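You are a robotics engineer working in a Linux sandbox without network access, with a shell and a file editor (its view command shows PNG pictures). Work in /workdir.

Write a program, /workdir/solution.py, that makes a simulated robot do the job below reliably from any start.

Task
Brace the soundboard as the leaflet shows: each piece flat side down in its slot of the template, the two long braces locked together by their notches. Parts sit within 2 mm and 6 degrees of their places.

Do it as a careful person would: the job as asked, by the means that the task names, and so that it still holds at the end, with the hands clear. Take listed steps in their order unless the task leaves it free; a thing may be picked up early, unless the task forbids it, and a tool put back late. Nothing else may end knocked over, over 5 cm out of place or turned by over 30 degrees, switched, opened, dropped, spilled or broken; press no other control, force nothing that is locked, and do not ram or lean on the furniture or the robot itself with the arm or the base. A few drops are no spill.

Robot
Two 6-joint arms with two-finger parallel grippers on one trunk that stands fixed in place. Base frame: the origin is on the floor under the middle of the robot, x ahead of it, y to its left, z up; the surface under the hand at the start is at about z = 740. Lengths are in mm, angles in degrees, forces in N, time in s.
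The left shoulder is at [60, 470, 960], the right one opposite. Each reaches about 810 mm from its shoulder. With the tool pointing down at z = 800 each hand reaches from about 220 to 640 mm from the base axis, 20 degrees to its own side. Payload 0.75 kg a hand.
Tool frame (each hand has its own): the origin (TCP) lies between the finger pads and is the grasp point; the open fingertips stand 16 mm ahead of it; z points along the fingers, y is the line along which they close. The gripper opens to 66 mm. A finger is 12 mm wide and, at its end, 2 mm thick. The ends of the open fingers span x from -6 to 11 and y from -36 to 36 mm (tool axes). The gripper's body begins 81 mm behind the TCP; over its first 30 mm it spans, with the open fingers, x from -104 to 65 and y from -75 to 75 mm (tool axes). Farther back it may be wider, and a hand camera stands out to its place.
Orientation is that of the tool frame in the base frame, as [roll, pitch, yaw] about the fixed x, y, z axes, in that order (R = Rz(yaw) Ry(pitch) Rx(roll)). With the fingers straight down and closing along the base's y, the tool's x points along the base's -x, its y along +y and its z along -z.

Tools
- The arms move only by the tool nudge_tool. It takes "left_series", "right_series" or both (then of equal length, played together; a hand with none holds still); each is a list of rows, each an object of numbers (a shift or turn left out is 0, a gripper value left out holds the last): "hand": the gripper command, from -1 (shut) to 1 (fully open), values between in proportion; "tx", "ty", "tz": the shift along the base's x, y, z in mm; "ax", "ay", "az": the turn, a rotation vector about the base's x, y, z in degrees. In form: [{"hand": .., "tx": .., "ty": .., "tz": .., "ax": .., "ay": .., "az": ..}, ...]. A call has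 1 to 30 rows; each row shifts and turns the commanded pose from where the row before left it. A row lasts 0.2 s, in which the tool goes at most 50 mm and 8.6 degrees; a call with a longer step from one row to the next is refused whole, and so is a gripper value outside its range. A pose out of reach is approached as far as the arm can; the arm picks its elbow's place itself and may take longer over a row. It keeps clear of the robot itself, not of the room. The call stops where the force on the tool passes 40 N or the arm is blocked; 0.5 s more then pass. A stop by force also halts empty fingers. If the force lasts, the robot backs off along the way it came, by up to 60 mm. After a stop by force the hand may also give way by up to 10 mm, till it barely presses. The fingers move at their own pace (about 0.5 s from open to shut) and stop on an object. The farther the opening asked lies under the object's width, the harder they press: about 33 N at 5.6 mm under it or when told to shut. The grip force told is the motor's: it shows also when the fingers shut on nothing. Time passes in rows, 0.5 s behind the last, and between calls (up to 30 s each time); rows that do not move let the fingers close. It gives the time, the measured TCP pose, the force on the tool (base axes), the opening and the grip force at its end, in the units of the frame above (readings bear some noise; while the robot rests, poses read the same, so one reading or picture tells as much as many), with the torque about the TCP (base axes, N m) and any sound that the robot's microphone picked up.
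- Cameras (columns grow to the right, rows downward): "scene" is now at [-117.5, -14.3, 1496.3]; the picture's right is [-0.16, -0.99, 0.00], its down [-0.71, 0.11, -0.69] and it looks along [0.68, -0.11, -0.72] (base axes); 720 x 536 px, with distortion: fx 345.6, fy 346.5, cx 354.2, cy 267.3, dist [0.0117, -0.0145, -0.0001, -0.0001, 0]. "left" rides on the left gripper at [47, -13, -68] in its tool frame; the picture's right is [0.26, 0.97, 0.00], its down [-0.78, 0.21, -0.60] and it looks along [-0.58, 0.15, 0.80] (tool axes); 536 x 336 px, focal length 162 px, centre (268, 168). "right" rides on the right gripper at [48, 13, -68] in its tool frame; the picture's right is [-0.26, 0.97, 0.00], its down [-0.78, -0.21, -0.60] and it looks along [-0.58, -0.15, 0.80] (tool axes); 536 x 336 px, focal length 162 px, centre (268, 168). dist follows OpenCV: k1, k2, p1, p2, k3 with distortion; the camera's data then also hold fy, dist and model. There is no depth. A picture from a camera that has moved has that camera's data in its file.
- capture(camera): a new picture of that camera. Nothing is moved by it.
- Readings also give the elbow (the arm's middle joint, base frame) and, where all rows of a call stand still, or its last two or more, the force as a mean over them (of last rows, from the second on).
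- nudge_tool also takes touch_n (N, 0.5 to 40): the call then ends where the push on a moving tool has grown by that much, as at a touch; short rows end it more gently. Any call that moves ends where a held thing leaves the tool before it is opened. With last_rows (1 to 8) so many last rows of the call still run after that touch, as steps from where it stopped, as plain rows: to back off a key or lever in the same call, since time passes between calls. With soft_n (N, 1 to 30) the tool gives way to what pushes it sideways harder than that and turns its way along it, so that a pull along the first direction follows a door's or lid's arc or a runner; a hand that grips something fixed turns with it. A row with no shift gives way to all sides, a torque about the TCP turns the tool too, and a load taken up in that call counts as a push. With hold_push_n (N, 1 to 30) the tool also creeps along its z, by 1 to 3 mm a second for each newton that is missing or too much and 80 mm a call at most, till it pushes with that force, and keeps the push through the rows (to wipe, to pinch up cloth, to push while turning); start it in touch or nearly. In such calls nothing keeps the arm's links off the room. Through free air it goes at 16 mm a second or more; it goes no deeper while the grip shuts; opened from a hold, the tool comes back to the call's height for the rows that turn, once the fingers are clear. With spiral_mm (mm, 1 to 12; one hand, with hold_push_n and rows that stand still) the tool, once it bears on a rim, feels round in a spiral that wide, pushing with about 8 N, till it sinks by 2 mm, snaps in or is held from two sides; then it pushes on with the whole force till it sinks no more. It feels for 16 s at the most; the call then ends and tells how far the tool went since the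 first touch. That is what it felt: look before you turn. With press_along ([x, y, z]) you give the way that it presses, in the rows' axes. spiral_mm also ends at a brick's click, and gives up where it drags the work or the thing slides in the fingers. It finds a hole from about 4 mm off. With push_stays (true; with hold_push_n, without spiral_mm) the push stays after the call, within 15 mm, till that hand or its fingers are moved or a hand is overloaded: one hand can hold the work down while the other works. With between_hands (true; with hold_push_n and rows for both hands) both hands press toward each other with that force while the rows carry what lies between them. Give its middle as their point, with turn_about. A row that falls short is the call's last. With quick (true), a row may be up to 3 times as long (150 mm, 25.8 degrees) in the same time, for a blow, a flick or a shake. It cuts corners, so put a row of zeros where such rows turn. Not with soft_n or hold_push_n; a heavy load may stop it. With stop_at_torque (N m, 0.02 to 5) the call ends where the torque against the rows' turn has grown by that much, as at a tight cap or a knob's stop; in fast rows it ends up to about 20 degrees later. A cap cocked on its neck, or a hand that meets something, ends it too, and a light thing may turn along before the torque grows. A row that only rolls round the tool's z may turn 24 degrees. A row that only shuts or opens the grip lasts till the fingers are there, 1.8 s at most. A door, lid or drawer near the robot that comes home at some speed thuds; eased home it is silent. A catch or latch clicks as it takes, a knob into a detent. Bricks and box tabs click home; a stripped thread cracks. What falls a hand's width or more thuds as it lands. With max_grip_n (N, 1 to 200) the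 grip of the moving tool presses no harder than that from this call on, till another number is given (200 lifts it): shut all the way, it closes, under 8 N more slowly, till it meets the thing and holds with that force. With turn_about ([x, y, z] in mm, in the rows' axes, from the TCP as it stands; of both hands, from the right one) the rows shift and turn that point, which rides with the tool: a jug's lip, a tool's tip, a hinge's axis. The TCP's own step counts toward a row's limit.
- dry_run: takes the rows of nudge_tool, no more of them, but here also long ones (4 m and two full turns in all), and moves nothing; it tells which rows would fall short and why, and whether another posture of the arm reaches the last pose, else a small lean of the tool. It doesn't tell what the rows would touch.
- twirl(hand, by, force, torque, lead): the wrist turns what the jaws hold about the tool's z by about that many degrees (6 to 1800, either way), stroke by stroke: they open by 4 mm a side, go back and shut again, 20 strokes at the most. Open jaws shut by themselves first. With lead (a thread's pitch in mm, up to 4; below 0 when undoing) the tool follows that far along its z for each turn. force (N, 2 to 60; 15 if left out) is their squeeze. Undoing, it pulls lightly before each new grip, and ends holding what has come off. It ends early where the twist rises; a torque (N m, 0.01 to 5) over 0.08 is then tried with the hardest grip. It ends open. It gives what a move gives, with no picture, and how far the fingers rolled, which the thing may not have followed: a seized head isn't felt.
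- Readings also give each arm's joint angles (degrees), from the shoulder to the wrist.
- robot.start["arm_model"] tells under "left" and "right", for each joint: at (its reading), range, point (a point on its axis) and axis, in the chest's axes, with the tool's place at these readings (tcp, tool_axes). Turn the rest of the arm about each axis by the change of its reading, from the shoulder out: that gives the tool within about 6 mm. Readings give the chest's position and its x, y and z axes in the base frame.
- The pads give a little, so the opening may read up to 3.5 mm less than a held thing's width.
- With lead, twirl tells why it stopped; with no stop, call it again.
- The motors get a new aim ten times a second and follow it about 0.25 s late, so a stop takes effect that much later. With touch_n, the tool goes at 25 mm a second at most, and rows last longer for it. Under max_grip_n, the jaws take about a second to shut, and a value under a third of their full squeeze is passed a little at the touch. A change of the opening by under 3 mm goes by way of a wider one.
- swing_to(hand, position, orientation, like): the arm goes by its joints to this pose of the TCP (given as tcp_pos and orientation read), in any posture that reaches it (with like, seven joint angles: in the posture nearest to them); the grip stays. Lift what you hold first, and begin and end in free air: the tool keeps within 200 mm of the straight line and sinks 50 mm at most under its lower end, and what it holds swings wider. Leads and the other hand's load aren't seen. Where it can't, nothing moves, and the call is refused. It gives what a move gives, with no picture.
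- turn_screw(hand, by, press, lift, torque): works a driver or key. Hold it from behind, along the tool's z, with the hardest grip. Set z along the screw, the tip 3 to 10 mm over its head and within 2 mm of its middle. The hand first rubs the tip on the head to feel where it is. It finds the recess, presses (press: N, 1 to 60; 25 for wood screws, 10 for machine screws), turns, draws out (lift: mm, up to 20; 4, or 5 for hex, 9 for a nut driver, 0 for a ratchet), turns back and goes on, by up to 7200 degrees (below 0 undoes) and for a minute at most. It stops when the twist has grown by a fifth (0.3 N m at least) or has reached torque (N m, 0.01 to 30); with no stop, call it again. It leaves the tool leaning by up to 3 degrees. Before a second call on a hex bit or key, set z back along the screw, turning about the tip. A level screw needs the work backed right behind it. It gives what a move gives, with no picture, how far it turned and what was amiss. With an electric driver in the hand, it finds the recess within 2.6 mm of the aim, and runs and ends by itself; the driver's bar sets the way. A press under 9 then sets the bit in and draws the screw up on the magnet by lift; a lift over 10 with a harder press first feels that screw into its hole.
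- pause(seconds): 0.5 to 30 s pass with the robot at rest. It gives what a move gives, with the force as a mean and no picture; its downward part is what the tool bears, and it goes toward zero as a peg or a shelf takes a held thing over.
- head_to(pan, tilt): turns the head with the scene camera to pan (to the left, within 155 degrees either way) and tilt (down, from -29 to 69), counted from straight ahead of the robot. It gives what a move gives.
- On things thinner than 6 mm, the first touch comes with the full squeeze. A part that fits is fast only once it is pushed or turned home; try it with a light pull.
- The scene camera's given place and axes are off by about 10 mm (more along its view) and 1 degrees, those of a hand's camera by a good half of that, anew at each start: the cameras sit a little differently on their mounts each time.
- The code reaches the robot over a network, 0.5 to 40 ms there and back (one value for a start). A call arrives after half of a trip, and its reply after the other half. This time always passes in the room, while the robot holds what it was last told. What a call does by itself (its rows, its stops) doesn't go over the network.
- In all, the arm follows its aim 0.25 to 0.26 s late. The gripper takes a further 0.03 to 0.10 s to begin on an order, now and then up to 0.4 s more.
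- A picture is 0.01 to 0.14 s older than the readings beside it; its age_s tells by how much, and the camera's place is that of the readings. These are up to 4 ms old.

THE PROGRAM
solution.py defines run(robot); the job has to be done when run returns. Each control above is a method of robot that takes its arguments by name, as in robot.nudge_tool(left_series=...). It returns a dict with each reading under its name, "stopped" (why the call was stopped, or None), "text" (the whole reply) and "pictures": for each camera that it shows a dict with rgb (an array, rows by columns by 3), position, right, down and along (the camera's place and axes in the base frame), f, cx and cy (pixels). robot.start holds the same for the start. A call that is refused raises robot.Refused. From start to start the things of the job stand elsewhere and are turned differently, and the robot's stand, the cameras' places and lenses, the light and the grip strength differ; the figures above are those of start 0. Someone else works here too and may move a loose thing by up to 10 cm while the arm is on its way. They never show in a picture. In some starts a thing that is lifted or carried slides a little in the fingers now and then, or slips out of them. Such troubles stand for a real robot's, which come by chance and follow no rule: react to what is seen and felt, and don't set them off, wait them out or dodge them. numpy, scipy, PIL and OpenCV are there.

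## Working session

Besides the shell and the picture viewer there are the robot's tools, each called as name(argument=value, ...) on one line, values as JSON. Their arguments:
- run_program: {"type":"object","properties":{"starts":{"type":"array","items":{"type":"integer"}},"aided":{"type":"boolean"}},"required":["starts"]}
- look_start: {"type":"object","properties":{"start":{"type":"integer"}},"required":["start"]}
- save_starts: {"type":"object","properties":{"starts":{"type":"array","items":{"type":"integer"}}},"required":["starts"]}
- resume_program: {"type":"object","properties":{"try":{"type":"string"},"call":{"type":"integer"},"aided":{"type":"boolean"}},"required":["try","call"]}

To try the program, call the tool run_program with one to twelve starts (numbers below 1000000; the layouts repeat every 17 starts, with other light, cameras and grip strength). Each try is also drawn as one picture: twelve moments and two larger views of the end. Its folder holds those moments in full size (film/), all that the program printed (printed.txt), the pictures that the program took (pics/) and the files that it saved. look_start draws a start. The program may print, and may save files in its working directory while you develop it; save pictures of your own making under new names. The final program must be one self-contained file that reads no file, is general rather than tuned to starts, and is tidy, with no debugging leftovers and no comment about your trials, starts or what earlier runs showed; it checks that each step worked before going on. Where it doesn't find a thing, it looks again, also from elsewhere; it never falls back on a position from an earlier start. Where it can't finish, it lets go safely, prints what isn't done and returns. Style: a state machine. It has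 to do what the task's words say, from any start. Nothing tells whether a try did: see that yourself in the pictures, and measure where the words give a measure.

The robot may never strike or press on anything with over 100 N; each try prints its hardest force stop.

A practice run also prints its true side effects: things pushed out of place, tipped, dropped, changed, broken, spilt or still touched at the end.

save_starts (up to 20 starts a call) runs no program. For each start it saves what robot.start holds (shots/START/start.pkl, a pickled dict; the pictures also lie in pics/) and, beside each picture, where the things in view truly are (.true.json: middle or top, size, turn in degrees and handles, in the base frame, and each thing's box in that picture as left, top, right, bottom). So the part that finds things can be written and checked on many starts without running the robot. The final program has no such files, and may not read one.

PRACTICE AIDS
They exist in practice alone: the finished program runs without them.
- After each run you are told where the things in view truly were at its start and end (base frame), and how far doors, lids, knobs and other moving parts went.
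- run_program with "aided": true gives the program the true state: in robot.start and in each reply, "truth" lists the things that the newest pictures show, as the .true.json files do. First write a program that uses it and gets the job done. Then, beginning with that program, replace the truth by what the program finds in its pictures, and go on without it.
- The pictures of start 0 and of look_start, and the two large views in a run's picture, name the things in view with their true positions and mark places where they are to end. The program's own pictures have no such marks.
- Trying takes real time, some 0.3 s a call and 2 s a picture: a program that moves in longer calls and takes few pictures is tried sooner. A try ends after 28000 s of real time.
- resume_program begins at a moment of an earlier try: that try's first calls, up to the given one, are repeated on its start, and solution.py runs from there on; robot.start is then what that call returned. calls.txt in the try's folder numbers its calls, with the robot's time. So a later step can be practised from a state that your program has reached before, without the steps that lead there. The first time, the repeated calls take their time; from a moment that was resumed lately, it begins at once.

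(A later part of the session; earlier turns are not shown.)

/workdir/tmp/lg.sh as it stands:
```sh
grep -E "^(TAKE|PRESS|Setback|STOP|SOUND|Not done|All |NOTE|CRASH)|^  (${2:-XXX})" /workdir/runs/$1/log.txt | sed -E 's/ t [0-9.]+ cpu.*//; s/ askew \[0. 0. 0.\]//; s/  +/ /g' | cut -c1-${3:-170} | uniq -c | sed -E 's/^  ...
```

run_program(starts=[136,137,138,139,140,142,143,145,146,148,150,151])

```text
start 136: the program ran to its end; ended at 1192 s after 563 calls; force stops 0; side effects: none; picture: runs/022_start136/film.png
truly, at the start (base frame, mm): notched long brace middle [539.0, 185.0, 748.0], turned -7.0 degrees; lapped long brace middle [576.0, 251.0, 748.0], turned 177.0 degrees; thick cross bar middle [444.0, -361.0, 748.0], turned -4.0 degrees; long tone bar middle [509.0, 359.0, 746.0], turned -13.0 degrees; short tone bar middle [390.0, 303.0, 746.0], turned 2.0 degrees; finger brace middle [667.0, -399.0, 745.0], turned 130.0 degrees; finger brace middle [588.0, -372.0, 745.0], turned -75.0 degrees; finger brace middle [525.0, -488.0, 745.0], turned -170.0 degrees; finger brace middle [630.0, -508.0, 745.0], turned 44.0 degrees; bridge plate middle [452.0, -444.0, 748.0], turned -99.0 degrees; flat neck brace middle [381.0, -496.0, 757.0], turned -16.0 degrees; ribbed rest middle [390.0, -466.0, 747.0], turned -106.0 degrees
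truly, at the end (base frame, mm): notched long brace middle [482.0, -97.0, 763.0], turned -45.0 degrees; lapped long brace middle [519.0, -97.0, 763.0], turned -135.0 degrees; thick cross bar middle [501.0, -243.0, 763.0], turned 0.0 degrees; long tone bar middle [488.0, 19.0, 761.0], turned -16.0 degrees; short tone bar middle [518.0, 62.0, 761.0], turned -16.0 degrees; finger brace middle [559.0, -105.0, 760.0], turned 135.0 degrees; finger brace middle [441.0, -105.0, 760.0], turned -135.0 degrees; finger brace middle [553.0, -209.0, 760.0], turned -90.0 degrees; finger brace middle [447.0, -207.0, 760.0], turned 90.0 degrees; bridge plate middle [501.0, -40.0, 757.0], turned -180.0 degrees; flat neck brace middle [500.0, -272.0, 758.0], turned 0.0 degrees; ribbed rest middle [390.0, -466.0, 747.0], turned -106.0 degrees; silver pickup middle [378.0, 718.0, 751.0], turned -90.0 degrees
All pieces are in their slots.
cpu 87 wall 1196

start 137: the program ran to its end; ended at 1207 s after 556 calls; force stops 0; side effects: none; picture: runs/022_start137/film.png
truly, at the start (base frame, mm): notched long brace middle [426.0, 123.0, 748.0], turned 3.0 degrees; lapped long brace middle [513.0, 164.0, 748.0], turned 3.0 degrees; thick cross bar middle [390.0, -621.0, 748.0], turned 141.0 degrees; long tone bar middle [534.0, 330.0, 746.0], turned 49.0 degrees; short tone bar middle [345.0, 337.0, 746.0], turned -63.0 degrees; finger brace middle [529.0, -512.0, 745.0], turned -72.0 degrees; finger brace middle [592.0, -438.0, 745.0], turned 4.0 degrees; finger brace middle [611.0, -544.0, 745.0], turned 158.0 degrees; bridge plate middle [322.0, -411.0, 756.0], turned -23.0 degrees; flat neck brace middle [329.0, -482.0, 757.0], turned 2.0 degrees;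 ribbed rest middle [328.0, -451.0, 747.0], turned -88.0 degrees
truly, at the end (base frame, mm): notched long brace middle [432.0, -147.0, 763.0], turned -45.0 degrees; lapped long brace middle [469.0, -147.0, 763.0], turned -135.0 degrees; thick cross bar middle [451.0, -293.0, 763.0], turned 180.0 degrees; long tone bar middle [438.0, -31.0, 761.0], turned -16.0 degrees; short tone bar middle [468.0, 12.0, 761.0], turned -16.0 degrees; finger brace middle [391.0, -153.0, 760.0], turned 45.0 degrees; finger brace middle [503.0, -257.0, 760.0], turned 90.0 degrees; finger brace middle [397.0, -257.0, 760.0], turned 90.0 degrees; finger brace middle [509.0, -155.0, 760.0], turned 135.0 degrees; bridge plate middle [450.0, -90.0, 757.0], turned 0.0 degrees; flat neck brace middle [450.0, -322.0, 758.0], turned 0.0 degrees; ribbed rest middle [328.0, -451.0, 747.0], turned -88.0 degrees; silver pickup middle [328.0, 668.0, 751.0], turned -90.0 degrees; wide pickup ring middle [440.0, 668.0, 743.0], turned -90.0 degrees; slim white pickup middle [328.0, 740.0, 751.0], turned -90.0 degrees; slim pickup ring middle [440.0, 740.0, 743.0], turned -90.0 degrees
All pieces are in their slots.
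cpu 95 wall 1254

start 138: the program ran to its end; ended at 1173 s after 542 calls; force stops 0; side effects: none; picture: runs/022_start138/film.png
truly, at the start (base frame, mm): notched long brace middle [490.0, 172.0, 748.0], turned 2.0 degrees; lapped long brace middle [486.0, 222.0, 748.0], turned 5.0 degrees; thick cross bar middle [420.0, -615.0, 748.0], turned 164.0 degrees; long tone bar middle [495.0, 273.0, 746.0], turned 2.0 degrees; short tone bar middle [418.0, 397.0, 746.0], turned 91.0 degrees; finger brace middle [509.0, -368.0, 745.0], turned -10.0 degrees; finger brace middle [519.0, -423.0, 745.0], turned -106.0 degrees; finger brace middle [772.0, -408.0, 745.0], turned -67.0 degrees; finger brace middle [629.0, -470.0, 745.0], turned 146.0 degrees; bridge plate middle [438.0, -409.0, 748.0], turned -81.0 degrees; flat neck brace middle [412.0, -504.0, 757.0], turned 24.0 degrees; ribbed rest middle [399.0, -476.0, 747.0], turned -66.0 degrees
truly, at the end (base frame, mm): notched long brace middle [482.0, -97.0, 763.0], turned -45.0 degrees; lapped long brace middle [519.0, -97.0, 763.0], turned -135.0 degrees; thick cross bar middle [501.0, -243.0, 763.0], turned -180.0 degrees; long tone bar middle [488.0, 19.0, 761.0], turned -16.0 degrees; short tone bar middle [518.0, 62.0, 761.0], turned -16.0 degrees; finger brace middle [441.0, -104.0, 760.0], turned 45.0 degrees; finger brace middle [553.0, -207.0, 760.0], turned -90.0 degrees; finger brace middle [447.0, -207.0, 760.0], turned 90.0 degrees; finger brace middle [559.0, -105.0, 760.0], turned 135.0 degrees; bridge plate middle [501.0, -40.0, 757.0], turned 180.0 degrees; flat neck brace middle [500.0, -273.0, 758.0], turned 0.0 degrees; ribbed rest middle [399.0, -476.0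, 747.0], turned -66.0 degrees; silver pickup middle [378.0, 718.0, 751.0], turned -90.0 degrees; wide pickup ring middle [490.0, 718.0, 743.0], turned -90.0 degrees; slim white pickup middle [378.0, 790.0, 751.0], turned -90.0 degrees
All pieces are in their slots.
cpu 84 wall 1154

start 139: the program ran to its end; ended at 1286 s after 605 calls; force stops 0; side effects: none; picture: runs/022_start139/film.png
truly, at the start (base frame, mm): notched long brace middle [508.0, 189.0, 748.0], turned 4.0 degrees; lapped long brace middle [499.0, 228.0, 748.0], turned 178.0 degrees; thick cross bar middle [467.0, -369.0, 748.0], turned 9.0 degrees; long tone bar middle [536.0, 292.0, 746.0], turned 2.0 degrees; short tone bar middle [392.0, 405.0, 746.0], turned 147.0 degrees; finger brace middle [709.0, -324.0, 745.0], turned 76.0 degrees; finger brace middle [651.0, -389.0, 745.0], turned 147.0 degrees; finger brace middle [653.0, -480.0, 745.0], turned -135.0 degrees; finger brace middle [604.0, -556.0, 745.0], turned 166.0 degrees; bridge plate middle [560.0, -474.0, 742.0], turned 179.0 degrees; flat neck brace middle [396.0, -493.0, 757.0], turned 11.0 degrees; ribbed rest middle [391.0, -463.0, 747.0], turned -79.0 degrees
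truly, at the end (base frame, mm): notched long brace middle [482.0, -97.0, 763.0], turned -45.0 degrees; lapped long brace middle [519.0, -97.0, 763.0], turned -135.0 degrees; thick cross bar middle [501.0, -243.0, 763.0], turned 0.0 degrees; long tone bar middle [488.0, 19.0, 761.0], turned -16.0 degrees; short tone bar middle [518.0, 62.0, 761.0], turned 164.0 degrees; finger brace middle [447.0, -208.0, 760.0], turned 89.0 degrees; finger brace middle [560.0, -104.0, 760.0], turned 135.0 degrees; finger brace middle [553.0, -207.0, 760.0], turned -90.0 degrees; finger brace middle [442.0, -104.0, 760.0], turned -135.0 degrees; bridge plate middle [500.0, -40.0, 757.0], turned 180.0 degrees; flat neck brace middle [500.0, -272.0, 758.0], turned 0.0 degrees; ribbed rest middle [391.0, -463.0, 747.0], turned -79.0 degrees; silver pickup middle [378.0, 718.0, 751.0], turned -90.0 degrees; slim white pickup middle [378.0, 790.0, 751.0], turned -90.0 degrees; wide pickup ring middle [490.0, 718.0, 743.0], turned -90.0 degrees
All pieces are in their slots.
cpu 99 wall 1289

start 140: the program ran to its end; ended at 1133 s after 535 calls; force stops 0; side effects: none; picture: runs/022_start140/film.png
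truly, at the start (base frame, mm): notched long brace middle [504.0, 181.0, 748.0], turned -5.0 degrees; lapped long brace middle [514.0, 234.0, 748.0], turned 1.0 degrees; thick cross bar middle [449.0, -372.0, 748.0], turned 6.0 degrees; long tone bar middle [628.0, 369.0, 746.0], turned 136.0 degrees; short tone bar middle [391.0, 385.0, 746.0], turned -146.0 degrees; finger brace middle [692.0, -364.0, 745.0], turned -109.0 degrees; finger brace middle [610.0, -357.0, 745.0], turned 12.0 degrees; finger brace middle [575.0, -411.0, 745.0], turned 140.0 degrees; finger brace middle [657.0, -503.0, 745.0], turned 92.0 degrees; bridge plate middle [568.0, -465.0, 742.0], turned -23.0 degrees; flat neck brace middle [388.0, -491.0, 757.0], turned -7.0 degrees; ribbed rest middle [391.0, -460.0, 747.0], turned -97.0 degrees
truly, at the end (base frame, mm): notched long brace middle [482.0, -97.0, 763.0], turned -45.0 degrees; lapped long brace middle [519.0, -97.0, 763.0], turned -135.0 degrees; thick cross bar middle [499.0, -243.0, 763.0], turned 0.0 degrees; long tone bar middle [488.0, 18.0, 761.0], turned 164.0 degrees; short tone bar middle [518.0, 61.0, 761.0], turned 164.0 degrees; finger brace middle [446.0, -207.0, 760.0], turned -90.0 degrees; finger brace middle [441.0, -104.0, 760.0], turned 45.0 degrees; finger brace middle [560.0, -104.0, 760.0], turned 135.0 degrees; finger brace middle [553.0, -207.0, 760.0], turned -90.0 degrees; bridge plate middle [500.0, -40.0, 757.0], turned 0.0 degrees; flat neck brace middle [500.0, -272.0, 758.0], turned 0.0 degrees; ribbed rest middle [391.0, -460.0, 747.0], turned -97.0 degrees; silver pickup middle [378.0, 718.0, 751.0], turned -90.0 degrees
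All pieces are in their slots.
cpu 75 wall 1113

start 142: the program ran to its end; ended at 2928 s after 1133 calls; force stops 0; side effects: none; picture: runs/022_start142/film.png
truly, at the start (base frame, mm): notched long brace middle [523.0, 285.0, 748.0], turned 1.0 degrees; lapped long brace middle [524.0, 330.0, 748.0], turned 0.0 degrees; thick cross bar middle [382.0, -467.0, 748.0], turned 87.0 degrees; long tone bar middle [520.0, 372.0, 746.0], turned 1.0 degrees; short tone bar middle [542.0, 450.0, 746.0], turned -51.0 degrees; finger brace middle [689.0, -294.0, 745.0], turned 125.0 degrees; finger brace middle [569.0, -278.0, 745.0], turned -14.0 degrees; finger brace middle [624.0, -365.0, 745.0], turned 164.0 degrees; finger brace middle [628.0, -489.0, 745.0], turned 74.0 degrees; bridge plate middle [537.0, -355.0, 752.0], turned 36.0 degrees; flat neck brace middle [492.0, -434.0, 757.0], turned 9.0 degrees; ribbed rest middle [487.0, -404.0, 747.0], turned -81.0 degrees
truly, at the end (base frame, mm): notched long brace middle [532.0, 3.0, 763.0], turned -45.0 degrees; lapped long brace middle [569.0, 4.0, 763.0], turned -135.0 degrees; thick cross bar middle [551.0, -143.0, 763.0], turned 180.0 degrees; long tone bar middle [538.0, 119.0, 761.0], turned -16.0 degrees; short tone bar middle [568.0, 162.0, 761.0], turned -16.0 degrees; finger brace middle [497.0, -109.0, 760.0], turned -90.0 degrees; finger brace middle [491.0, -5.0, 760.0], turned 45.0 degrees; finger brace middle [609.0, -5.0, 760.0], turned -45.0 degrees; finger brace middle [603.0, -107.0, 760.0], turned 90.0 degrees; bridge plate middle [550.0, 60.0, 757.0], turned 0.0 degrees; flat neck brace middle [550.0, -172.0, 758.0], turned 0.0 degrees; ribbed rest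 middle [487.0, -403.0, 747.0], turned -81.0 degrees
All pieces are in their slots.
cpu 256 wall 2526

start 143: the program ran to its end; ended at 1201 s after 552 calls; force stops 0; side effects: none; picture: runs/022_start143/film.png
truly, at the start (base frame, mm): notched long brace middle [473.0, 201.0, 748.0], turned -1.0 degrees; lapped long brace middle [440.0, 228.0, 748.0], turned 0.0 degrees; thick cross bar middle [391.0, -399.0, 748.0], turned -29.0 degrees; long tone bar middle [442.0, 266.0, 746.0], turned 6.0 degrees; short tone bar middle [394.0, 322.0, 746.0], turned -12.0 degrees; finger brace middle [542.0, -357.0, 745.0], turned -25.0 degrees; finger brace middle [574.0, -433.0, 745.0], turned 17.0 degrees; finger brace middle [480.0, -517.0, 745.0], turned 175.0 degrees; finger brace middle [376.0, -599.0, 745.0], turned -158.0 degrees; bridge plate middle [320.0, -417.0, 753.0], turned -104.0 degrees; flat neck brace middle [335.0, -502.0, 757.0], turned -28.0 degrees; ribbed rest middle [350.0, -475.0, 747.0], turned -118.0 degrees
truly, at the end (base frame, mm): notched long brace middle [432.0, -97.0, 763.0], turned -45.0 degrees; lapped long brace middle [469.0, -97.0, 763.0], turned -135.0 degrees; thick cross bar middle [449.0, -243.0, 763.0], turned 0.0 degrees; long tone bar middle [438.0, 19.0, 761.0], turned -16.0 degrees; short tone bar middle [467.0, 62.0, 761.0], turned -16.0 degrees; finger brace middle [509.0, -105.0, 760.0], turned -45.0 degrees; finger brace middle [503.0, -207.0, 760.0], turned 90.0 degrees; finger brace middle [390.0, -104.0, 760.0], turned -135.0 degrees; finger brace middle [397.0, -209.0, 760.0], turned -90.0 degrees; bridge plate middle [449.0, -41.0, 757.0], turned -180.0 degrees; flat neck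 brace middle [450.0, -272.0, 758.0], turned 0.0 degrees; ribbed rest middle [350.0, -475.0, 747.0], turned -119.0 degrees; silver pickup middle [328.0, 718.0, 751.0], turned -90.0 degrees; wide pickup ring middle [440.0, 718.0, 743.0], turned -90.0 degrees
All pieces are in their slots.
cpu 85 wall 1178

start 145: the program ran to its end; ended at 1152 s after 533 calls; force stops 0; side effects: none; picture: runs/022_start145/film.png
truly, at the start (base frame, mm): notched long brace middle [493.0, 232.0, 748.0], turned -3.0 degrees; lapped long brace middle [486.0, 271.0, 748.0], turned 0.0 degrees; thick cross bar middle [399.0, -320.0, 748.0], turned -9.0 degrees; long tone bar middle [420.0, 318.0, 746.0], turned 167.0 degrees; short tone bar middle [625.0, 397.0, 746.0], turned 39.0 degrees; finger brace middle [629.0, -320.0, 745.0], turned -132.0 degrees; finger brace middle [576.0, -366.0, 745.0], turned 41.0 degrees; finger brace middle [515.0, -444.0, 745.0], turned -11.0 degrees; finger brace middle [653.0, -403.0, 745.0], turned -37.0 degrees; bridge plate middle [449.0, -366.0, 754.0], turned -128.0 degrees; flat neck brace middle [381.0, -436.0, 757.0], turned -9.0 degrees; ribbed rest middle [386.0, -405.0, 747.0], turned -99.0 degrees
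truly, at the end (base frame, mm): notched long brace middle [482.0, -47.0, 763.0], turned -45.0 degrees; lapped long brace middle [519.0, -47.0, 763.0], turned -135.0 degrees; thick cross bar middle [499.0, -193.0, 763.0], turned 0.0 degrees; long tone bar middle [488.0, 69.0, 761.0], turned 164.0 degrees; short tone bar middle [518.0, 112.0, 761.0], turned -16.0 degrees; finger brace middle [447.0, -157.0, 760.0], turned -90.0 degrees; finger brace middle [553.0, -157.0, 760.0], turned 90.0 degrees; finger brace middle [440.0, -54.0, 760.0], turned 45.0 degrees; finger brace middle [560.0, -54.0, 760.0], turned -45.0 degrees; bridge plate middle [500.0, 10.0, 757.0], turned -180.0 degrees; flat neck brace middle [500.0, -222.0, 758.0], turned 0.0 degrees; ribbed rest middle [386.0, -405.0, 747.0], turned -99.0 degrees; silver pickup middle [378.0, 768.0, 751.0], turned -90.0 degrees
All pieces are in their slots.
cpu 74 wall 1114

start 146: the program ran to its end; ended at 1415 s after 616 calls; force stops 0; side effects: none; picture: runs/022_start146/film.png
truly, at the start (base frame, mm): notched long brace middle [490.0, 174.0, 748.0], turned 2.0 degrees; lapped long brace middle [527.0, 231.0, 748.0], turned 3.0 degrees; thick cross bar middle [563.0, -606.0, 748.0], turned -4.0 degrees; long tone bar middle [466.0, 269.0, 746.0], turned 0.0 degrees; short tone bar middle [522.0, 345.0, 746.0], turned -155.0 degrees; finger brace middle [654.0, -378.0, 745.0], turned -149.0 degrees; finger brace middle [546.0, -447.0, 745.0], turned -35.0 degrees; finger brace middle [542.0, -386.0, 745.0], turned -47.0 degrees; finger brace middle [616.0, -538.0, 745.0], turned 49.0 degrees; bridge plate middle [409.0, -372.0, 753.0], turned -34.0 degrees; flat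 neck brace middle [401.0, -460.0, 757.0], turned -30.0 degrees; ribbed rest middle [417.0, -433.0, 747.0], turned -120.0 degrees
truly, at the end (base frame, mm): notched long brace middle [482.0, -97.0, 763.0], turned -45.0 degrees; lapped long brace middle [519.0, -97.0, 763.0], turned -135.0 degrees; thick cross bar middle [501.0, -243.0, 763.0], turned 0.0 degrees; long tone bar middle [488.0, 18.0, 761.0], turned -16.0 degrees; short tone bar middle [518.0, 62.0, 761.0], turned 164.0 degrees; finger brace middle [553.0, -207.0, 760.0], turned -90.0 degrees; finger brace middle [447.0, -207.0, 760.0], turned 90.0 degrees; finger brace middle [560.0, -104.0, 760.0], turned -45.0 degrees; finger brace middle [441.0, -105.0, 760.0], turned 45.0 degrees; bridge plate middle [500.0, -40.0, 757.0], turned 180.0 degrees; flat neck brace middle [500.0, -272.0, 758.0], turned 0.0 degrees; ribbed rest middle [417.0, -434.0, 747.0], turned -120.0 degrees; silver pickup middle [378.0, 718.0, 751.0], turned -90.0 degrees; wide pickup ring middle [490.0, 718.0, 743.0], turned -90.0 degrees
All pieces are in their slots.
cpu 135 wall 1390

start 148: the program ran to its end; ended at 3538 s after 1067 calls; force stops 0; side effects: none; picture: runs/022_start148/film.png
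truly, at the start (base frame, mm): notched long brace middle [504.0, 269.0, 748.0], turned -1.0 degrees; lapped long brace middle [507.0, 320.0, 748.0], turned -3.0 degrees; thick cross bar middle [380.0, -392.0, 748.0], turned -90.0 degrees; long tone bar middle [650.0, 541.0, 746.0], turned 8.0 degrees; short tone bar middle [533.0, 444.0, 746.0], turned 53.0 degrees; finger brace middle [722.0, -285.0, 745.0], turned 121.0 degrees; finger brace middle [664.0, -326.0, 745.0], turned 78.0 degrees; finger brace middle [742.0, -443.0, 745.0], turned -156.0 degrees; finger brace middle [541.0, -459.0, 745.0], turned 30.0 degrees; bridge plate middle [543.0, -315.0, 752.0], turned 41.0 degrees; flat neck brace middle [494.0, -378.0, 757.0], turned 2.0 degrees; ribbed rest middle [493.0, -347.0, 747.0], turned -88.0 degrees
truly, at the end (base frame, mm): notched long brace middle [517.0, 268.0, 744.0], turned 9.0 degrees; lapped long brace middle [507.0, 320.0, 748.0], turned -3.0 degrees; thick cross bar middle [380.0, -392.0, 748.0], turned -90.0 degrees; long tone bar middle [650.0, 541.0, 746.0], turned 8.0 degrees; short tone bar middle [533.0, 444.0, 746.0], turned 53.0 degrees; finger brace middle [722.0, -285.0, 745.0], turned 121.0 degrees; finger brace middle [664.0, -326.0, 745.0], turned 78.0 degrees; finger brace middle [742.0, -443.0, 745.0], turned -156.0 degrees; finger brace middle [541.0, -459.0, 745.0], turned 30.0 degrees; bridge plate middle [550.0, 60.0, 757.0], turned 0.0 degrees; flat neck brace middle [494.0, -378.0, 757.0], turned 2.0 degrees; ribbed rest middle [493.0, -347.0, 747.0], turned -88.0 degrees
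Not done: notched long brace, lapped long brace, long tone bar, short tone bar, far lower finger brace, near lower finger brace, far upper finger brace, near upper finger brace, flat neck brace, thick cross bar
cpu 287 wall 2668

start 150: the program ran to its end; ended at 1332 s after 603 calls; force stops 0; side effects: none; picture: runs/022_start150/film.png
truly, at the start (base frame, mm): notched long brace middle [549.0, 243.0, 748.0], turned 4.0 degrees; lapped long brace middle [549.0, 280.0, 748.0], turned -1.0 degrees; thick cross bar middle [469.0, -321.0, 748.0], turned 1.0 degrees; long tone bar middle [538.0, 336.0, 746.0], turned 2.0 degrees; short tone bar middle [548.0, 454.0, 746.0], turned 38.0 degrees; finger brace middle [699.0, -312.0, 745.0], turned 45.0 degrees; finger brace middle [617.0, -340.0, 745.0], turned -8.0 degrees; finger brace middle [677.0, -377.0, 745.0], turned -163.0 degrees; finger brace middle [584.0, -380.0, 745.0], turned 31.0 degrees; bridge plate middle [518.0, -369.0, 753.0], turned 93.0 degrees; flat neck brace middle [471.0, -438.0, 757.0], turned 1.0 degrees; ribbed rest middle [471.0, -407.0, 747.0], turned -89.0 degrees
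truly, at the end (base frame, mm): notched long brace middle [532.0, -47.0, 763.0], turned -45.0 degrees; lapped long brace middle [569.0, -47.0, 763.0], turned -135.0 degrees; thick cross bar middle [550.0, -193.0, 763.0], turned 0.0 degrees; long tone bar middle [538.0, 69.0, 761.0], turned -16.0 degrees; short tone bar middle [568.0, 112.0, 761.0], turned -16.0 degrees; finger brace middle [497.0, -157.0, 760.0], turned 90.0 degrees; finger brace middle [610.0, -54.0, 760.0], turned -45.0 degrees; finger brace middle [603.0, -157.0, 760.0], turned -90.0 degrees; finger brace middle [491.0, -54.0, 760.0], turned 45.0 degrees; bridge plate middle [550.0, 10.0, 757.0], turned -180.0 degrees; flat neck brace middle [550.0, -222.0, 758.0], turned 0.0 degrees; ribbed rest middle [471.0, -407.0, 747.0], turned -89.0 degrees
All pieces are in their slots.
cpu 107 wall 1328

start 151: the program ran to its end; ended at 2313 s after 1010 calls; force stops 0; side effects: none; picture: runs/022_start151/film.png
truly, at the start (base frame, mm): notched long brace middle [603.0, 242.0, 748.0], turned -2.0 degrees; lapped long brace middle [506.0, 292.0, 748.0], turned 1.0 degrees; thick cross bar middle [465.0, -311.0, 748.0], turned 0.0 degrees; long tone bar middle [597.0, 320.0, 746.0], turned -2.0 degrees; short tone bar middle [544.0, 468.0, 746.0], turned 165.0 degrees; finger brace middle [685.0, -379.0, 745.0], turned -107.0 degrees; finger brace middle [679.0, -331.0, 745.0], turned -2.0 degrees; finger brace middle [622.0, -425.0, 745.0], turned -73.0 degrees; finger brace middle [607.0, -502.0, 745.0], turned 13.0 degrees; bridge plate middle [563.0, -363.0, 742.0], turned 104.0 degrees; flat neck brace middle [483.0, -427.0, 757.0], turned 8.0 degrees; ribbed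 rest middle [478.0, -396.0, 747.0], turned -82.0 degrees
truly, at the end (base frame, mm): notched long brace middle [531.0, -46.0, 763.0], turned -45.0 degrees; lapped long brace middle [568.0, -46.0, 763.0], turned -135.0 degrees; thick cross bar middle [465.0, -311.0, 748.0], turned 0.0 degrees; long tone bar middle [623.0, -186.0, 764.0], turned 77.0 degrees; short tone bar middle [568.0, 112.0, 761.0], turned 164.0 degrees; finger brace middle [603.0, -159.0, 760.0], turned -90.0 degrees; finger brace middle [491.0, -54.0, 760.0], turned 45.0 degrees; finger brace middle [609.0, -54.0, 760.0], turned -45.0 degrees; finger brace middle [585.0, -141.0, 758.0], turned 84.0 degrees; bridge plate middle [550.0, 10.0, 757.0], turned 0.0 degrees; flat neck brace middle [482.0, -428.0, 757.0], turned 8.0 degrees; ribbed rest middle [478.0, -397.0, 747.0], turned -82.0 degrees; silver pickup middle [428.0, 768.0, 751.0], turned -90.0 degrees
Not done: long tone bar, near upper finger brace, flat neck brace, thick cross bar
cpu 267 wall 2290
```

```bash
cd /workdir; for s in 136 137 138 139 140 143 145 146 150; do echo "== $s: $(grep -E '^(Setback|STOP|SOUND)' runs/022_start$s/log.txt | cut -c1-90 | tr '\n' '|')"; done; echo == 148;  bash tmp/lg.sh 022_start148 "XXX" 170 | head -30
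```

```text
== 136: Setback: the bridge plate isn't seated|
== 137: 
== 138: 
== 139: Setback: the bridge plate isn't seated|Setback: the finger brace isn't where it should be|
== 140: 
== 143: 
== 145: 
== 146: Setback: the finger brace isn't where it should be|
== 150: Setback: the bridge plate isn't where it should be|Setback: the finger brace isn't seated|
== 148
      5 Setback: the bridge plate isn't where it should be
Setback: the bridge plate isn't to be found
TAKE bridge plate [ 604.4 -272. 740.3] yaw 51 tilt 0 right along -10 heading 0 pitch 20 h 2.9 open 45 -> [457. 71. 758.] lean 0 call 289
TAKE bridge plate [458.7 72.2 757.9] yaw 45 tilt 0 left along 10 heading 0 pitch 10 h 2.1 open 45 -> bridge plate lean 0 call 320
TAKE notched long brace [499.1 275.9 740.5] yaw -1 tilt 0 left along -20 heading 0 pitch 20 h 7.2 open 21 -> notched long brace lean 0 call 377
STOP 390 nudge_tool stopped in row 12 (left hand): the held thing left the tool; the commanded pose is now the [([33.8, 34.7, 0.0, 95.5, -19.1, 33.5, 36.0], [5.8, -3.1, -
Setback: the left arm stopped in row 12 (left hand): the held thing left the tool; the commanded pose is now the measured one
Setback: the notched long brace isn't where it should be
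      4 Setback: the notched long brace isn't to be found
Not done: notched long brace, lapped long brace, long tone bar, short tone bar, far lower finger brace, near lower finger brace, far upper finger brace, near upper finger
```

```bash
cd /workdir; echo == 151;  bash tmp/lg.sh 022_start151 "XXX" 150 | sed 's/finger brace/fb/g' | head -60; echo == 142;  bash tmp/lg.sh 022_start142 "XXX" 150 | sed 's/finger brace/fb/g' | head -70
```

```text
== 151
TAKE bridge plate [ 566.3 -361.5 739.7] yaw 105 tilt 0 right along 30 heading 180 pitch 20 h 2.9 open 45 -> [426. 54. 758.] lean 0 call 50
TAKE bridge plate [426.6 57.9 757.8] yaw 91 tilt 0 left along 0 heading 180 pitch 20 h 2.9 open 45 -> bridge plate lean 0 call 83
TAKE notched long brace [595.3 244.6 740.2] yaw -1 tilt 1 left along -40 heading 0 pitch 20 h 7.2 open 21 -> notched long brace lean 0 call 128
TAKE lapped long brace [498.7 291.9 740.3] yaw 2 tilt 0 left along 0 heading 0 pitch 0 h 5.5 open 21 -> [356. 53. 740.] lean 0 call 167
TAKE lapped long brace [355. 53.7 740. ] yaw -89 tilt 0 right along 0 heading 180 pitch 28 h 7.8 open 21 -> lapped long brace lean 0 call 192
TAKE long tone bar [588. 322.2 740.4] yaw 180 tilt 0 left along 12 heading 180 pitch 10 h 6.4 open 21 -> long tone bar lean 0 call 243
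Setback: the short tone bar isn't where it should be
TAKE short tone bar [506.9 419.2 739.9] yaw 166 tilt 0 left along 0 heading 180 pitch 10 h 6.4 open 21 -> short tone bar lean 0 call 291
TAKE fb [ 626.8 -421.9 740.1] yaw 108 tilt 0 right along 0 heading 180 pitch 10 h 6.4 open 20 -> far lower fb lean -29.0 call 329
Setback: the fb didn't go in
Setback: the fb isn't seated
PRESS fb right [ 0.18 0. 11. ] [ 0.72 -1.37 0.74 -22.28 -0.09 0.17] call 393
TAKE fb [ 681.4 -327.8 740.1] yaw 179 tilt 0 right along 0 heading 180 pitch 20 h 7.2 open 20 -> near lower fb lean 0.0 call 416
TAKE fb [ 613.8 -500.1 740.1] yaw 14 tilt 0 right along 0 heading 0 pitch 10 h 6.4 open 20 -> far upper fb lean -13.5 call 457
Setback: the fb isn't seated
TAKE fb [ 605. -154.8 757.2] yaw 91 tilt 47 right along 0 heading 0 pitch 10 h 6.4 open 20 askew [-10. 0. 2.] -> far upper fb lean
STOP 506 nudge_tool stopped in row 3 (right hand): the held thing left the tool; the commanded pose is now the [([1.7, -26.0, 0.0, 117.8, 1.6, 88.7, 5
Setback: the right arm stopped in row 3 (right hand): the held thing left the tool; the commanded pose is now the measured one
TAKE fb [547.1 64.9 758.8] yaw 165 tilt 18 left along 0 heading 180 pitch 10 h 6.4 open 20 -> [357. 13. 740.] lean 0 call 577
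TAKE fb [357.2 18. 740.2] yaw 92 tilt 1 right along 0 heading 0 pitch 20 h 7.2 open 20 -> far upper fb lean -13.5 call 600
      4 Setback: the fb isn't where it should be
TAKE fb [ 359.5 -107.4 740.3] yaw 91 tilt 1 right along 0 heading 0 pitch 0 h 5.5 open 20 -> far upper fb lean 13.5 call 649
      2 Setback: the fb didn't go in
Setback: the fb isn't where it should be
Setback: the fb didn't go in
Setback: the fb isn't where it should be
TAKE fb [ 689.3 -375.9 740. ] yaw 75 tilt 0 right along 0 heading 0 pitch 28 h 7.8 open 25 askew [ 7. 0. 13.] -> far upper fb lean
Setback: the fb didn't go in
Setback: the long tone bar has left its slot
Setback: no hand can bring the long tone bar to its slot
Setback: the long tone bar isn't where it should be
TAKE long tone bar [ 625.2 -183.6 757.4] yaw 78 tilt 13 right along 0 heading 0 pitch 10 h 6.4 open 21 -> [357. 13. 740.] lean 0 call 891
Setback: the long tone bar isn't where it should be
TAKE long tone bar [ 626. -183. 756.7] yaw 77 tilt 13 right along -12 heading 0 pitch 10 h 6.4 open 21 -> [357. 13. 740.] lean 0 call 902
Setback: the long tone bar isn't where it should be
TAKE long tone bar [ 626.3 -183.1 756.8] yaw 77 tilt 14 right along 12 heading 0 pitch 20 h 7.2 open 21 -> [357. 13. 740.] lean 0 call 913
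Setback: the long tone bar isn't where it should be
TAKE long tone bar [ 625.9 -182.5 756.7] yaw 77 tilt 12 right along -24 heading 0 pitch 10 h 6.4 open 21 -> [357. 13. 740.] lean 0 call 924
Setback: the long tone bar isn't where it should be
TAKE long tone bar [ 626.4 -182.8 756.4] yaw 78 tilt 13 right along 24 heading 0 pitch 20 h 7.2 open 21 -> [357. 13. 740.] lean 0 call 935
Setback: the long tone bar isn't where it should be
TAKE long tone bar [ 625.3 -183.7 757.2] yaw 78 tilt 13 right along 0 heading 0 pitch 20 h 7.2 open 21 -> [357. 13. 740.] lean 0 call 946
Setback: the long tone bar isn't where it should be
TAKE long tone bar [ 625.7 -182.7 756.9] yaw 77 tilt 12 right along -12 heading 0 pitch 20 h 7.2 open 21 -> [357. 13. 740.] lean 0 call 957
Setback: the long tone bar isn't where it should be
TAKE long tone bar [ 627.7 -181.9 756.1] yaw 76 tilt 16 right along 12 heading 0 pitch 10 h 6.4 open 21 -> [357. 13. 740.] lean 0 call 968
Setback: the long tone bar isn't where it should be
TAKE long tone bar [ 624.8 -184. 757.8] yaw 78 tilt 13 right along -24 heading 0 pitch 20 h 7.2 open 21 -> [357. 13. 740.] lean 0 call 979
Setback: the long tone bar isn't where it should be
TAKE long tone bar [ 625.9 -183.6 756.9] yaw 78 tilt 14 right along 24 heading 180 pitch -12 h 6.5 open 21 -> [358. -67. 740.] lean 0 call 990
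Setback: the long tone bar isn't where it should be
TAKE long tone bar [ 626.5 -183.3 756.5] yaw 77 tilt 15 right along 0 heading 180 pitch -12 h 6.5 open 21 -> [358. -67. 740.] lean 0 call 1003
Setback: the long tone bar isn't where it should be
Not done: long tone bar, near upper fb, flat neck brace, thick cross bar
== 142
     20 Setback: the bridge plate isn't where it should be
TAKE bridge plate [ 546.7 -357.1 749.3] yaw 36 tilt 12 right along -30 heading 0 pitch 20 h 2.9 open 45 -> [468. 63. 758.] lean 0 call 466
Setback: the bridge plate isn't where it should be
TAKE bridge plate [530.2 -11.6 757.8] yaw 49 tilt 0 right along -20 heading 0 pitch 20 h 2.9 open 45 -> [468. 63. 758.] lean 0 call 506
TAKE bridge plate [469.8 65.3 757.8] yaw 45 tilt 0 left along 10 heading 0 pitch 10 h 2.1 open 45 -> bridge plate lean 0 call 536
TAKE notched long brace [528.6 284.5 740.4] yaw 1 tilt 0 left along -20 heading 0 pitch 20 h 7.2 open 21 -> notched long brace lean 0 call 592
TAKE lapped long brace [529.5 328.6 740.5] yaw 1 tilt 0 left along -20 heading 0 pitch 0 h 5.5 open 21 -> [368. 103. 740.] lean 0 call 637
TAKE lapped long brace [365.6 103. 740.2] yaw -89 tilt 0 right along 0 heading 180 pitch 35 h 8.4 open 21 -> lapped long brace lean 0 call 659
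TAKE long tone bar [526. 371.2 740. ] yaw 1 tilt 0 left along 0 heading 0 pitch 10 h 6.4 open 21 -> long tone bar lean 0 call 712
TAKE short tone bar [546.5 448.9 740. ] yaw 129 tilt 0 left along 0 heading 180 pitch 10 h 6.4 open 21 -> short tone bar lean 0 call 751
TAKE fb [ 634.9 -366.7 740. ] yaw 165 tilt 0 right along 0 heading 180 pitch 10 h 6.4 open 20 -> [ 369. -137. 740.] lean 0 call 787
TAKE fb [ 370.4 -136.7 739.8] yaw -90 tilt 0 left along -8 heading 0 pitch 41 h 8.8 open 20 -> far lower fb lean 0.0 call 807
TAKE fb [ 579.1 -279.5 740.1] yaw 167 tilt 0 right along 0 heading 180 pitch 20 h 7.2 open 20 -> near lower fb lean 0.0 call 856
TAKE fb [ 639.4 -490.4 740. ] yaw 74 tilt 0 right along 0 heading 0 pitch 20 h 7.2 open 20 -> far upper fb lean -13.5 call 896
TAKE fb [ 699.2 -294.4 740. ] yaw 125 tilt 0 right along 0 heading 180 pitch 28 h 7.8 open 31 askew [-14. 0. -26.] -> near upper finger brac
Setback: the fb didn't go in
Setback: the fb isn't seated
PRESS fb right [-8.8 0. 11. ] [-1.65 0.14 1.3 0.13 3.69 0.42] call 1008
TAKE flat neck brace [ 502.6 -436.1 754.2] yaw 9 tilt 0 right along 10 heading 0 pitch 0 h 1.2 open 31 -> flat neck brace lean 0 call 1037
TAKE thick cross bar [ 393.4 -470. 740.1] yaw 87 tilt 0 right along 0 heading 180 pitch 10 h 6.4 open 24 -> thick cross bar lean 0 call 1071
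All pieces are in their slots.
```

```bash
cd /workdir; sed -n '/call 457/,/call 600/p' runs/022_start151/log.txt | sed -E 's/finger brace/fb/g; s/ sd \[[^]]*\]//; s/  +/ /g' | cut -c1-175 | awk '!(/^ fit/ && $0 ~ /share 0\.[0-5]/)' | head -70
```

```text
TAKE fb [ 613.8 -500.1 740.1] yaw 14 tilt 0 right along 0 heading 0 pitch 10 h 6.4 open 20 askew [0. 0. 0.] -> far upper fb lean -13.5 call 457 t 982.0 cpu 76 wall 999
 fit074 fb [ 0.15 -0.13 -0.01 0.05 0.02 -0.02] hits [58, 58] [58, 58] share 1.00 strain 1 [0, 0]
 grasp [-0.28 0.2 -1.24 0.11 -0.11 -0.35] F [-4.3 0.3 2.8] open 20.4 call 463
 fit075 fb [-0.29 0.02 0.21 0.29 -1.74 -0.24] hits [17] [20] share 0.85 strain 1 [1]
 hover [ -2.07 -1.52 7.79 -13.59 3.79 -0.25] F [-10.7 -7. 0.9] open 5.7 call 469
 landed [ -4.03 -0.86 1.26 -13.17 4.21 -0.47] F [-9.5 -5.5 8. ] open 5.7 call 470
 slid 4.5 [ -4.19 0.04 1.21 -12.96 4.32 -0.73] F [-1. -4.4 6.1] open 5.7 call 474
 slid 11.0 [ -1.13 -0.42 -0.06 -13.44 3.74 -1.04] F [ 2.6 -11.3 7. ] open 5.7 call 482
 flat [ -0.09 -0.54 -0.47 -13.38 -0.17 0.22] F [3.4 0.9 9.2] open 5.7 call 483
 fit076 fb [ 1.2 -0.1 0.36 -0.03 0.64 0.1 ] hits [18] [18] share 1.00 strain 0 [1]
 fit077 fb [ 1.2 -0.1 0.36 -0.03 0.64 0.1 ] hits [18, 0] [18, 0] share 1.00 strain 0 [1, 0]
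 seen [ 1.33 -0.64 -0.48 -13.42 0.55 0.22] F [3.4 0.9 9.2] open 5.7 call 485
 opened [ 1.58 0.02 -2.09 -13.02 0.65 0.18] F [-3.9 -2.6 5.9] open 11.9 call 487
 CHECK fb side 1.2 [-0.2 0.05 1.41 1.66] blur 1.70 share 0.48 2 [ 1.15 -0.77 0.73 -13.29 0.29 0.36]
 fit079 fb [ 0.85 -2.08 2.01 -46.05 0.1 0.01] hits [0, 54, 58] [0, 58, 58] share 0.97 strain 87 [0, 1, 1]
 CHECK fb side 3.2 [-0.55 -0.48 4.49 4.56] blur 0.39 share 0.97 3 [ 0.85 -2.08 2.01 -46.05 0.1 0.01]
 fit080 fb [ 0.83 -2.16 2.2 -46.51 -0.38 0.09] hits [0, 54, 58, 44] [0, 58, 58, 58] share 0.90 strain 92 [0, 1, 1, 1]
 CHECK fb side 3.3 [-0.46 -0.23 4.62 4.85] blur 0.31 share 0.90 4 [ 0.83 -2.16 2.2 -46.51 -0.38 0.09]
Setback: the fb isn't seated
TAKE fb [ 605. -154.8 757.2] yaw 91 tilt 47 right along 0 heading 0 pitch 10 h 6.4 open 20 askew [-10. 0. 2.] -> far upper fb lean -13.5 call 497 t 1047.4 cpu 80 wall 1071
 fit081 fb [ 0.02 -0.32 -0.03 -2.29 0.48 0.12] hits [0, 56, 58, 44, 38] [0, 58, 58, 58, 58] share 0.84 strain 2 [0, 1, 1, 1, 1]
 grasp [-1.74 -2.69 -2.72 0.33 -0.1 0.43] F [-8.5 -5.3 10.2] open 20.4 call 504
STOP 506 nudge_tool stopped in row 3 (right hand): the held thing left the tool; the commanded pose is now the [([1.7, -26.0, 0.0, 117.8, 1.6, 88.7, 5.3], [0.5, -0.1, 0.4]), (
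Setback: the right arm stopped in row 3 (right hand): the held thing left the tool; the commanded pose is now the measured one
 fit086 fb FALLEN [-0.34 -0.32 0.45 0.17 -0.23 -1.27] hits [12, 46, 49] [36, 58, 58] share 0.70 strain 2 [1, 1, 1]
 fit087 fb FALLEN [ -0.69 -2.74 -0.52 -16.01 -1.39 -0.06] hits [22, 46, 48] [36, 58, 58] share 0.76 strain 13 [1, 1, 1]
 fit101 fb [ 7.54 -1.61 12.98 16.34 6.47 6.67] hits [0, 0, 15] [0, 0, 23] share 0.65 strain 22 [1, 1, 1]
 fit122 fb [ 3.15 1.13 8.51 -16.95 11.54 0.51] hits [40, 40, 29] [58, 58, 58] share 0.63 strain 32 [1, 0, 0]
 fit123 fb [ 7.01 2.21 11.05 -20.74 7.17 -0.14] hits [41, 39, 29] [58, 58, 58] share 0.63 strain 36 [1, 0, 0]
 fit124 fb [-0.06 -1.02 -0.12 -4.01 0.52 -3.56] hits [6, 0, 0] [6, 3, 0] share 0.60 strain 0 [1, 0, 0]
 fit134 fb FALLEN [ -1.63 -1. 4.34 2.94 -15.12 -9.8 ] hits [13, 0] [16, 0] share 0.81 strain 15 [1, 1]
 fit138 fb [ 0.38 -0.47 -1.07 -1.98 -3.13 3.04] hits [5, 2, 0] [5, 5, 0] share 0.70 strain 1 [1, 1, 0]
 fit146 fb [ 0.69 1.16 3.45 15.51 -0.9 -1.12] hits [0, 0, 18] [0, 7, 23] share 0.60 strain 5 [0, 1, 0]
 fit147 fb [ -4.82 -3.24 -0.21 -10.07 -0.83 2.59] hits [24, 29, 11] [29, 29, 23] share 0.79 strain 8 [0, 1, 0]
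 fit148 fb [ 2.11 -2.58 -0.47 -9.61 4.84 6.05] hits [23, 13, 0] [23, 16, 0] share 0.92 strain 4 [0, 1, 0]
 fit149 fb [-9.04 -1.69 1.6 -4.09 -1.59 7.66] hits [15, 21, 0] [26, 26, 0] share 0.69 strain 11 [0, 1, 0]
 fit154 fb [-5.32 -0.79 -1.84 -0.62 2.49 0.22] hits [13, 12, 0, 11] [13, 12, 7, 17] share 0.73 strain 3 [0, 1, 0, 1]
TAKE fb [547.1 64.9 758.8] yaw 165 tilt 18 left along 0 heading 180 pitch 10 h 6.4 open 20 askew [0. 0. 0.] -> [357. 13. 740.] lean 0 call 577 t 1299.5 cpu 126 wall 1318
 grasp [ 0.36 0.69 0.99 -0.07 0. -0. ] F [ 0.7 -1.7 1.9] open 19.7 call 585
 down [-0.62 -0.73 0.78 -0.14 0.12 -0.03] F [-2. 2.9 5. ] open 6.9 call 591
 opened [-0.04 -0.63 -1.12 -0.12 -0.08 -0.03] F [-0.5 1.6 1. ] open 11.8 call 593
 fit156 fb [ 4.78 -0.28 0.22 0.67 -0. 1.12] hits [43] [58] share 0.74 strain 10 [0]
TAKE fb [357.2 18. 740.2] yaw 92 tilt 1 right along 0 heading 0 pitch 20 h 7.2 open 20 askew [0. 0. 0.] -> far upper fb lean -13.5 call 600 t 1346.9 cpu 129 wall 1361
```

```bash
cd /workdir; for s in 142 148; do echo == $s; head -24 runs/022_start$s/log.txt | sed -E 's/bridge plate/bp/g; s/ sd \[[^]]*\]//; s/  +/ /g' | cut -c1-150; done; sed -n '/call 377/,$p' runs/022_start148/log.txt | sed -E 's/ sd \[[^]]*\]//; s/  +/ /g' | cut -c1-250 | head -8; grep -n "" runs/022_start148/calls.txt | sed -n '384,394p' | cut -c1-200
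```

```text
== 142
 fit001 bp [-0.21 0.18 -0.33 0.47 -0.12 0.09] hits [105, 104, 104] [116, 116, 116] share 0.90 strain 5 [1, 1, 1]
 fit002 bp [-0.21 -0.09 -0.6 -0.85 -0.02 0.18] hits [105, 104, 104] [116, 116, 116] share 0.90 strain 5 [1, 1, 1]
 fit003 bp [-0.29 0.27 0.11 4.24 -0.22 0.22] hits [105, 104, 104] [116, 116, 116] share 0.90 strain 6 [1, 1, 1]
 fit004 bp [-3.03 5.18 -8.52 -1.81 8.46 -6.94] hits [73, 2, 61] [116, 116, 112] share 0.40 strain 16 [1, 1, 1]
 fit005 bp [-0.01 -0.08 -0.06 -1.07 0.03 -0.01] hits [104, 104, 104, 105] [116, 116, 116, 116] share 0.90 strain 6 [1, 1, 1, 1]
Setback: the bp isn't where it should be
 fit006 bp [-0.38 0.1 -0.55 0.66 0.04 0.27] hits [105, 104, 104] [116, 116, 116] share 0.90 strain 5 [1, 1, 1]
 fit007 bp [-0.17 -0.08 -0.76 -0.38 0.22 0.3 ] hits [105, 104, 104] [116, 116, 116] share 0.90 strain 5 [1, 1, 1]
 fit008 bp [-1.58 0.21 0.27 5.58 -1.16 0.65] hits [105, 104, 104] [116, 116, 116] share 0.90 strain 5 [1, 1, 1]
 fit009 bp [-4.25 5.66 -8.67 -0.92 8.45 -6.75] hits [73, 4, 62] [116, 116, 112] share 0.40 strain 17 [1, 1, 1]
 fit010 bp [-0.05 -0.07 -0.04 -1.2 0.07 -0.03] hits [104, 104, 104, 105] [116, 116, 116, 116] share 0.90 strain 5 [1, 1, 1, 1]
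Setback: the bp isn't where it should be
 fit011 bp [-0.23 0.08 -0.41 0.35 0.14 0.16] hits [105, 104, 104] [116, 116, 116] share 0.90 strain 5 [1, 1, 1]
 fit012 bp [-0.07 -0.09 -0.62 -0.51 0.16 0.16] hits [105, 104, 104] [116, 116, 116] share 0.90 strain 5 [1, 1, 1]
 fit013 bp [-1.03 0.3 0.12 3.49 -0.85 0.88] hits [105, 104, 104] [116, 116, 116] share 0.90 strain 5 [1, 1, 1]
 fit014 bp [-3.88 5.33 -8.67 -2.06 8.24 -6.88] hits [73, 4, 61] [116, 116, 112] share 0.40 strain 17 [1, 1, 1]
 fit015 bp [-0.03 -0.07 -0.05 -1.09 0.11 -0.05] hits [105, 104, 104, 104] [116, 116, 116, 116] share 0.90 strain 5 [1, 1, 1, 1]
Setback: the bp isn't where it should be
 fit016 bp [-0.41 0.16 -0.28 0.86 -0.1 0.05] hits [105, 104, 104] [116, 116, 116] share 0.90 strain 6 [1, 1, 1]
 fit017 bp [-0.29 -0.13 -0.63 0.09 -0.13 0.34] hits [105, 104, 104] [116, 116, 116] share 0.90 strain 6 [1, 1, 1]
 fit018 bp [-2.2 3.84 -7.26 22.99 -6.58 -3.4 ] hits [105, 104, 104] [116, 116, 116] share 0.90 strain 20 [1, 1, 1]
 fit019 bp [-3.5 5.45 -8.82 -1.73 8.71 -6.94] hits [73, 4, 63] [116, 116, 114] share 0.40 strain 21 [1, 1, 1]
 fit020 bp [-0.05 -0.07 -0.04 -1.15 0.13 -0.06] hits [105, 104, 104, 106] [116, 116, 116, 116] share 0.90 strain 6 [1, 1, 1, 1]
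Setback: the bp isn't where it should be
== 148
 fit001 bp [-0.11 0.44 -0.49 -0.08 0.17 -0.02] hits [105, 104, 104] [116, 116, 116] share 0.90 strain 9 [1, 1, 1]
 fit002 bp [-0.36 0.56 -0.21 1.94 -0.14 0. ] hits [105, 104, 104] [116, 116, 116] share 0.90 strain 9 [1, 1, 1]
 fit003 bp [-0.06 0.05 -0.72 -0.35 -0.2 -0.3 ] hits [105, 104, 104] [116, 116, 116] share 0.90 strain 9 [1, 1, 1]
 fit004 bp [-3.75 4.59 -9. -3.14 9.26 -7.61] hits [74, 3, 60] [116, 116, 116] share 0.39 strain 18 [1, 1, 1]
 fit005 bp [-0.02 -0.11 -0.12 -1.12 0.12 -0.06] hits [103, 104, 104, 106] [116, 116, 116, 116] share 0.90 strain 10 [1, 1, 1, 1]
Setback: the bp isn't where it should be
 fit006 bp [-0.32 0.43 -0.36 0.51 -0.09 -0.09] hits [105, 105, 104] [116, 116, 116] share 0.90 strain 9 [1, 1, 1]
 fit007 bp [-0.42 0.08 -0.23 2.16 -0.16 -0.68] hits [105, 105, 104] [116, 116, 116] share 0.90 strain 10 [1, 1, 1]
 fit008 bp [ -0.11 -0.7 -3.94 -17.35 -0.66 0.55] hits [105, 105, 104] [116, 116, 116] share 0.90 strain 15 [1, 1, 1]
 fit009 bp [-1.22 3.35 -7.1 -6.01 8.29 -8.5 ] hits [73, 1, 62] [116, 116, 116] share 0.39 strain 17 [1, 1, 1]
 fit010 bp [-0.04 -0.12 -0.15 -1.25 0.21 -0.11] hits [104, 105, 104, 106] [116, 116, 116, 116] share 0.90 strain 10 [1, 1, 1, 1]
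Setback: the bp isn't where it should be
 fit011 bp [-0.36 0.42 -0.44 0.39 -0.14 -0.02] hits [104, 105, 104] [116, 116, 116] share 0.90 strain 10 [1, 1, 1]
 fit012 bp [-0.12 0.02 -0.72 -0.18 0.16 -0.26] hits [104, 105, 104] [116, 116, 116] share 0.90 strain 10 [1, 1, 1]
 fit013 bp [-0.51 0.62 0.17 3.14 -0.44 -0.28] hits [104, 105, 104] [116, 116, 116] share 0.90 strain 10 [1, 1, 1]
 fit014 bp [-3.51 5.17 -9.32 -1.5 8.89 -7.4 ] hits [74, 3, 64] [116, 116, 116] share 0.41 strain 23 [1, 1, 1]
 fit015 bp [-0.02 -0.1 -0.11 -1.1 0.13 -0.06] hits [102, 104, 104, 106] [116, 116, 116, 116] share 0.90 strain 10 [1, 1, 1, 1]
Setback: the bp isn't where it should be
 fit016 bp [-0.26 0.31 -0.54 0.41 0.01 -0.21] hits [105, 104, 104] [116, 116, 116] share 0.90 strain 9 [1, 1, 1]
 fit017 bp [-0. 0.11 -0.67 -0.06 -0.07 -0.25] hits [105, 104, 104] [116, 116, 116] share 0.90 strain 9 [1, 1, 1]
 fit018 bp [-0.61 12.52 -6.73 33.63 -6.99 7.1 ] hits [105, 104, 104] [116, 116, 116] share 0.90 strain 43 [1, 1, 1]
 fit019 bp [-1.21 3.22 -6.53 -5.32 8.14 -8.95] hits [73, 3, 62] [116, 116, 116] share 0.40 strain 12 [1, 1, 1]
 fit020 bp [-0.05 -0.08 -0.07 -1.13 0.17 -0.08] hits [103, 104, 104, 106] [116, 116, 116, 116] share 0.90 strain 9 [1, 1, 1, 1]
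Setback: the bp isn't where it should be
TAKE notched long brace [499.1 275.9 740.5] yaw -1 tilt 0 left along -20 heading 0 pitch 20 h 7.2 open 21 askew [0. 0. 0.] -> notched long brace lean 0 call 377 t 1189.5 cpu 107 wall 1002
 fit092 notched long brace [-0.5 1.21 -0.01 -0.06 -0.03 -0.05] hits [159, 155] [160, 155] share 1.00 strain 3 [0, 1]
 grasp [ 0.73 0.38 0.34 -0.19 0.07 -0.02] F [ 3.3 -1.9 -3.4] open 21.3 call 387
STOP 390 nudge_tool stopped in row 12 (left hand): the held thing left the tool; the commanded pose is now the [([33.8, 34.7, 0.0, 95.5, -19.1, 33.5, 36.0], [5.8, -3.1, -2.9])]
Setback: the left arm stopped in row 12 (left hand): the held thing left the tool; the commanded pose is now the measured one
 fit093 notched long brace [-5.34 3.85 0.27 -0.74 0.07 3.46] hits [31] [192] share 0.16 strain 9 [1]
 fit094 notched long brace [ 5.35 -1.22 0.06 0.28 -0.04 -0.45] hits [34] [192] share 0.18 strain 2 [1]
Setback: the notched long brace isn't where it should be
384:384 1203.8 s swing_to
385:385 1204.6 s swing_to
386:386 1206.3 s nudge_tool
387:387 1207.1 s swing_to
388:388 1208.4 s nudge_tool
389:389 1210.1 s nudge_tool
390:390 1212.9 s nudge_tool
391:391 1213.7 s swing_to
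392:392 1214.8 s nudge_tool
393:393 1216.9 s nudge_tool
394:394 1218.4 s nudge_tool
```

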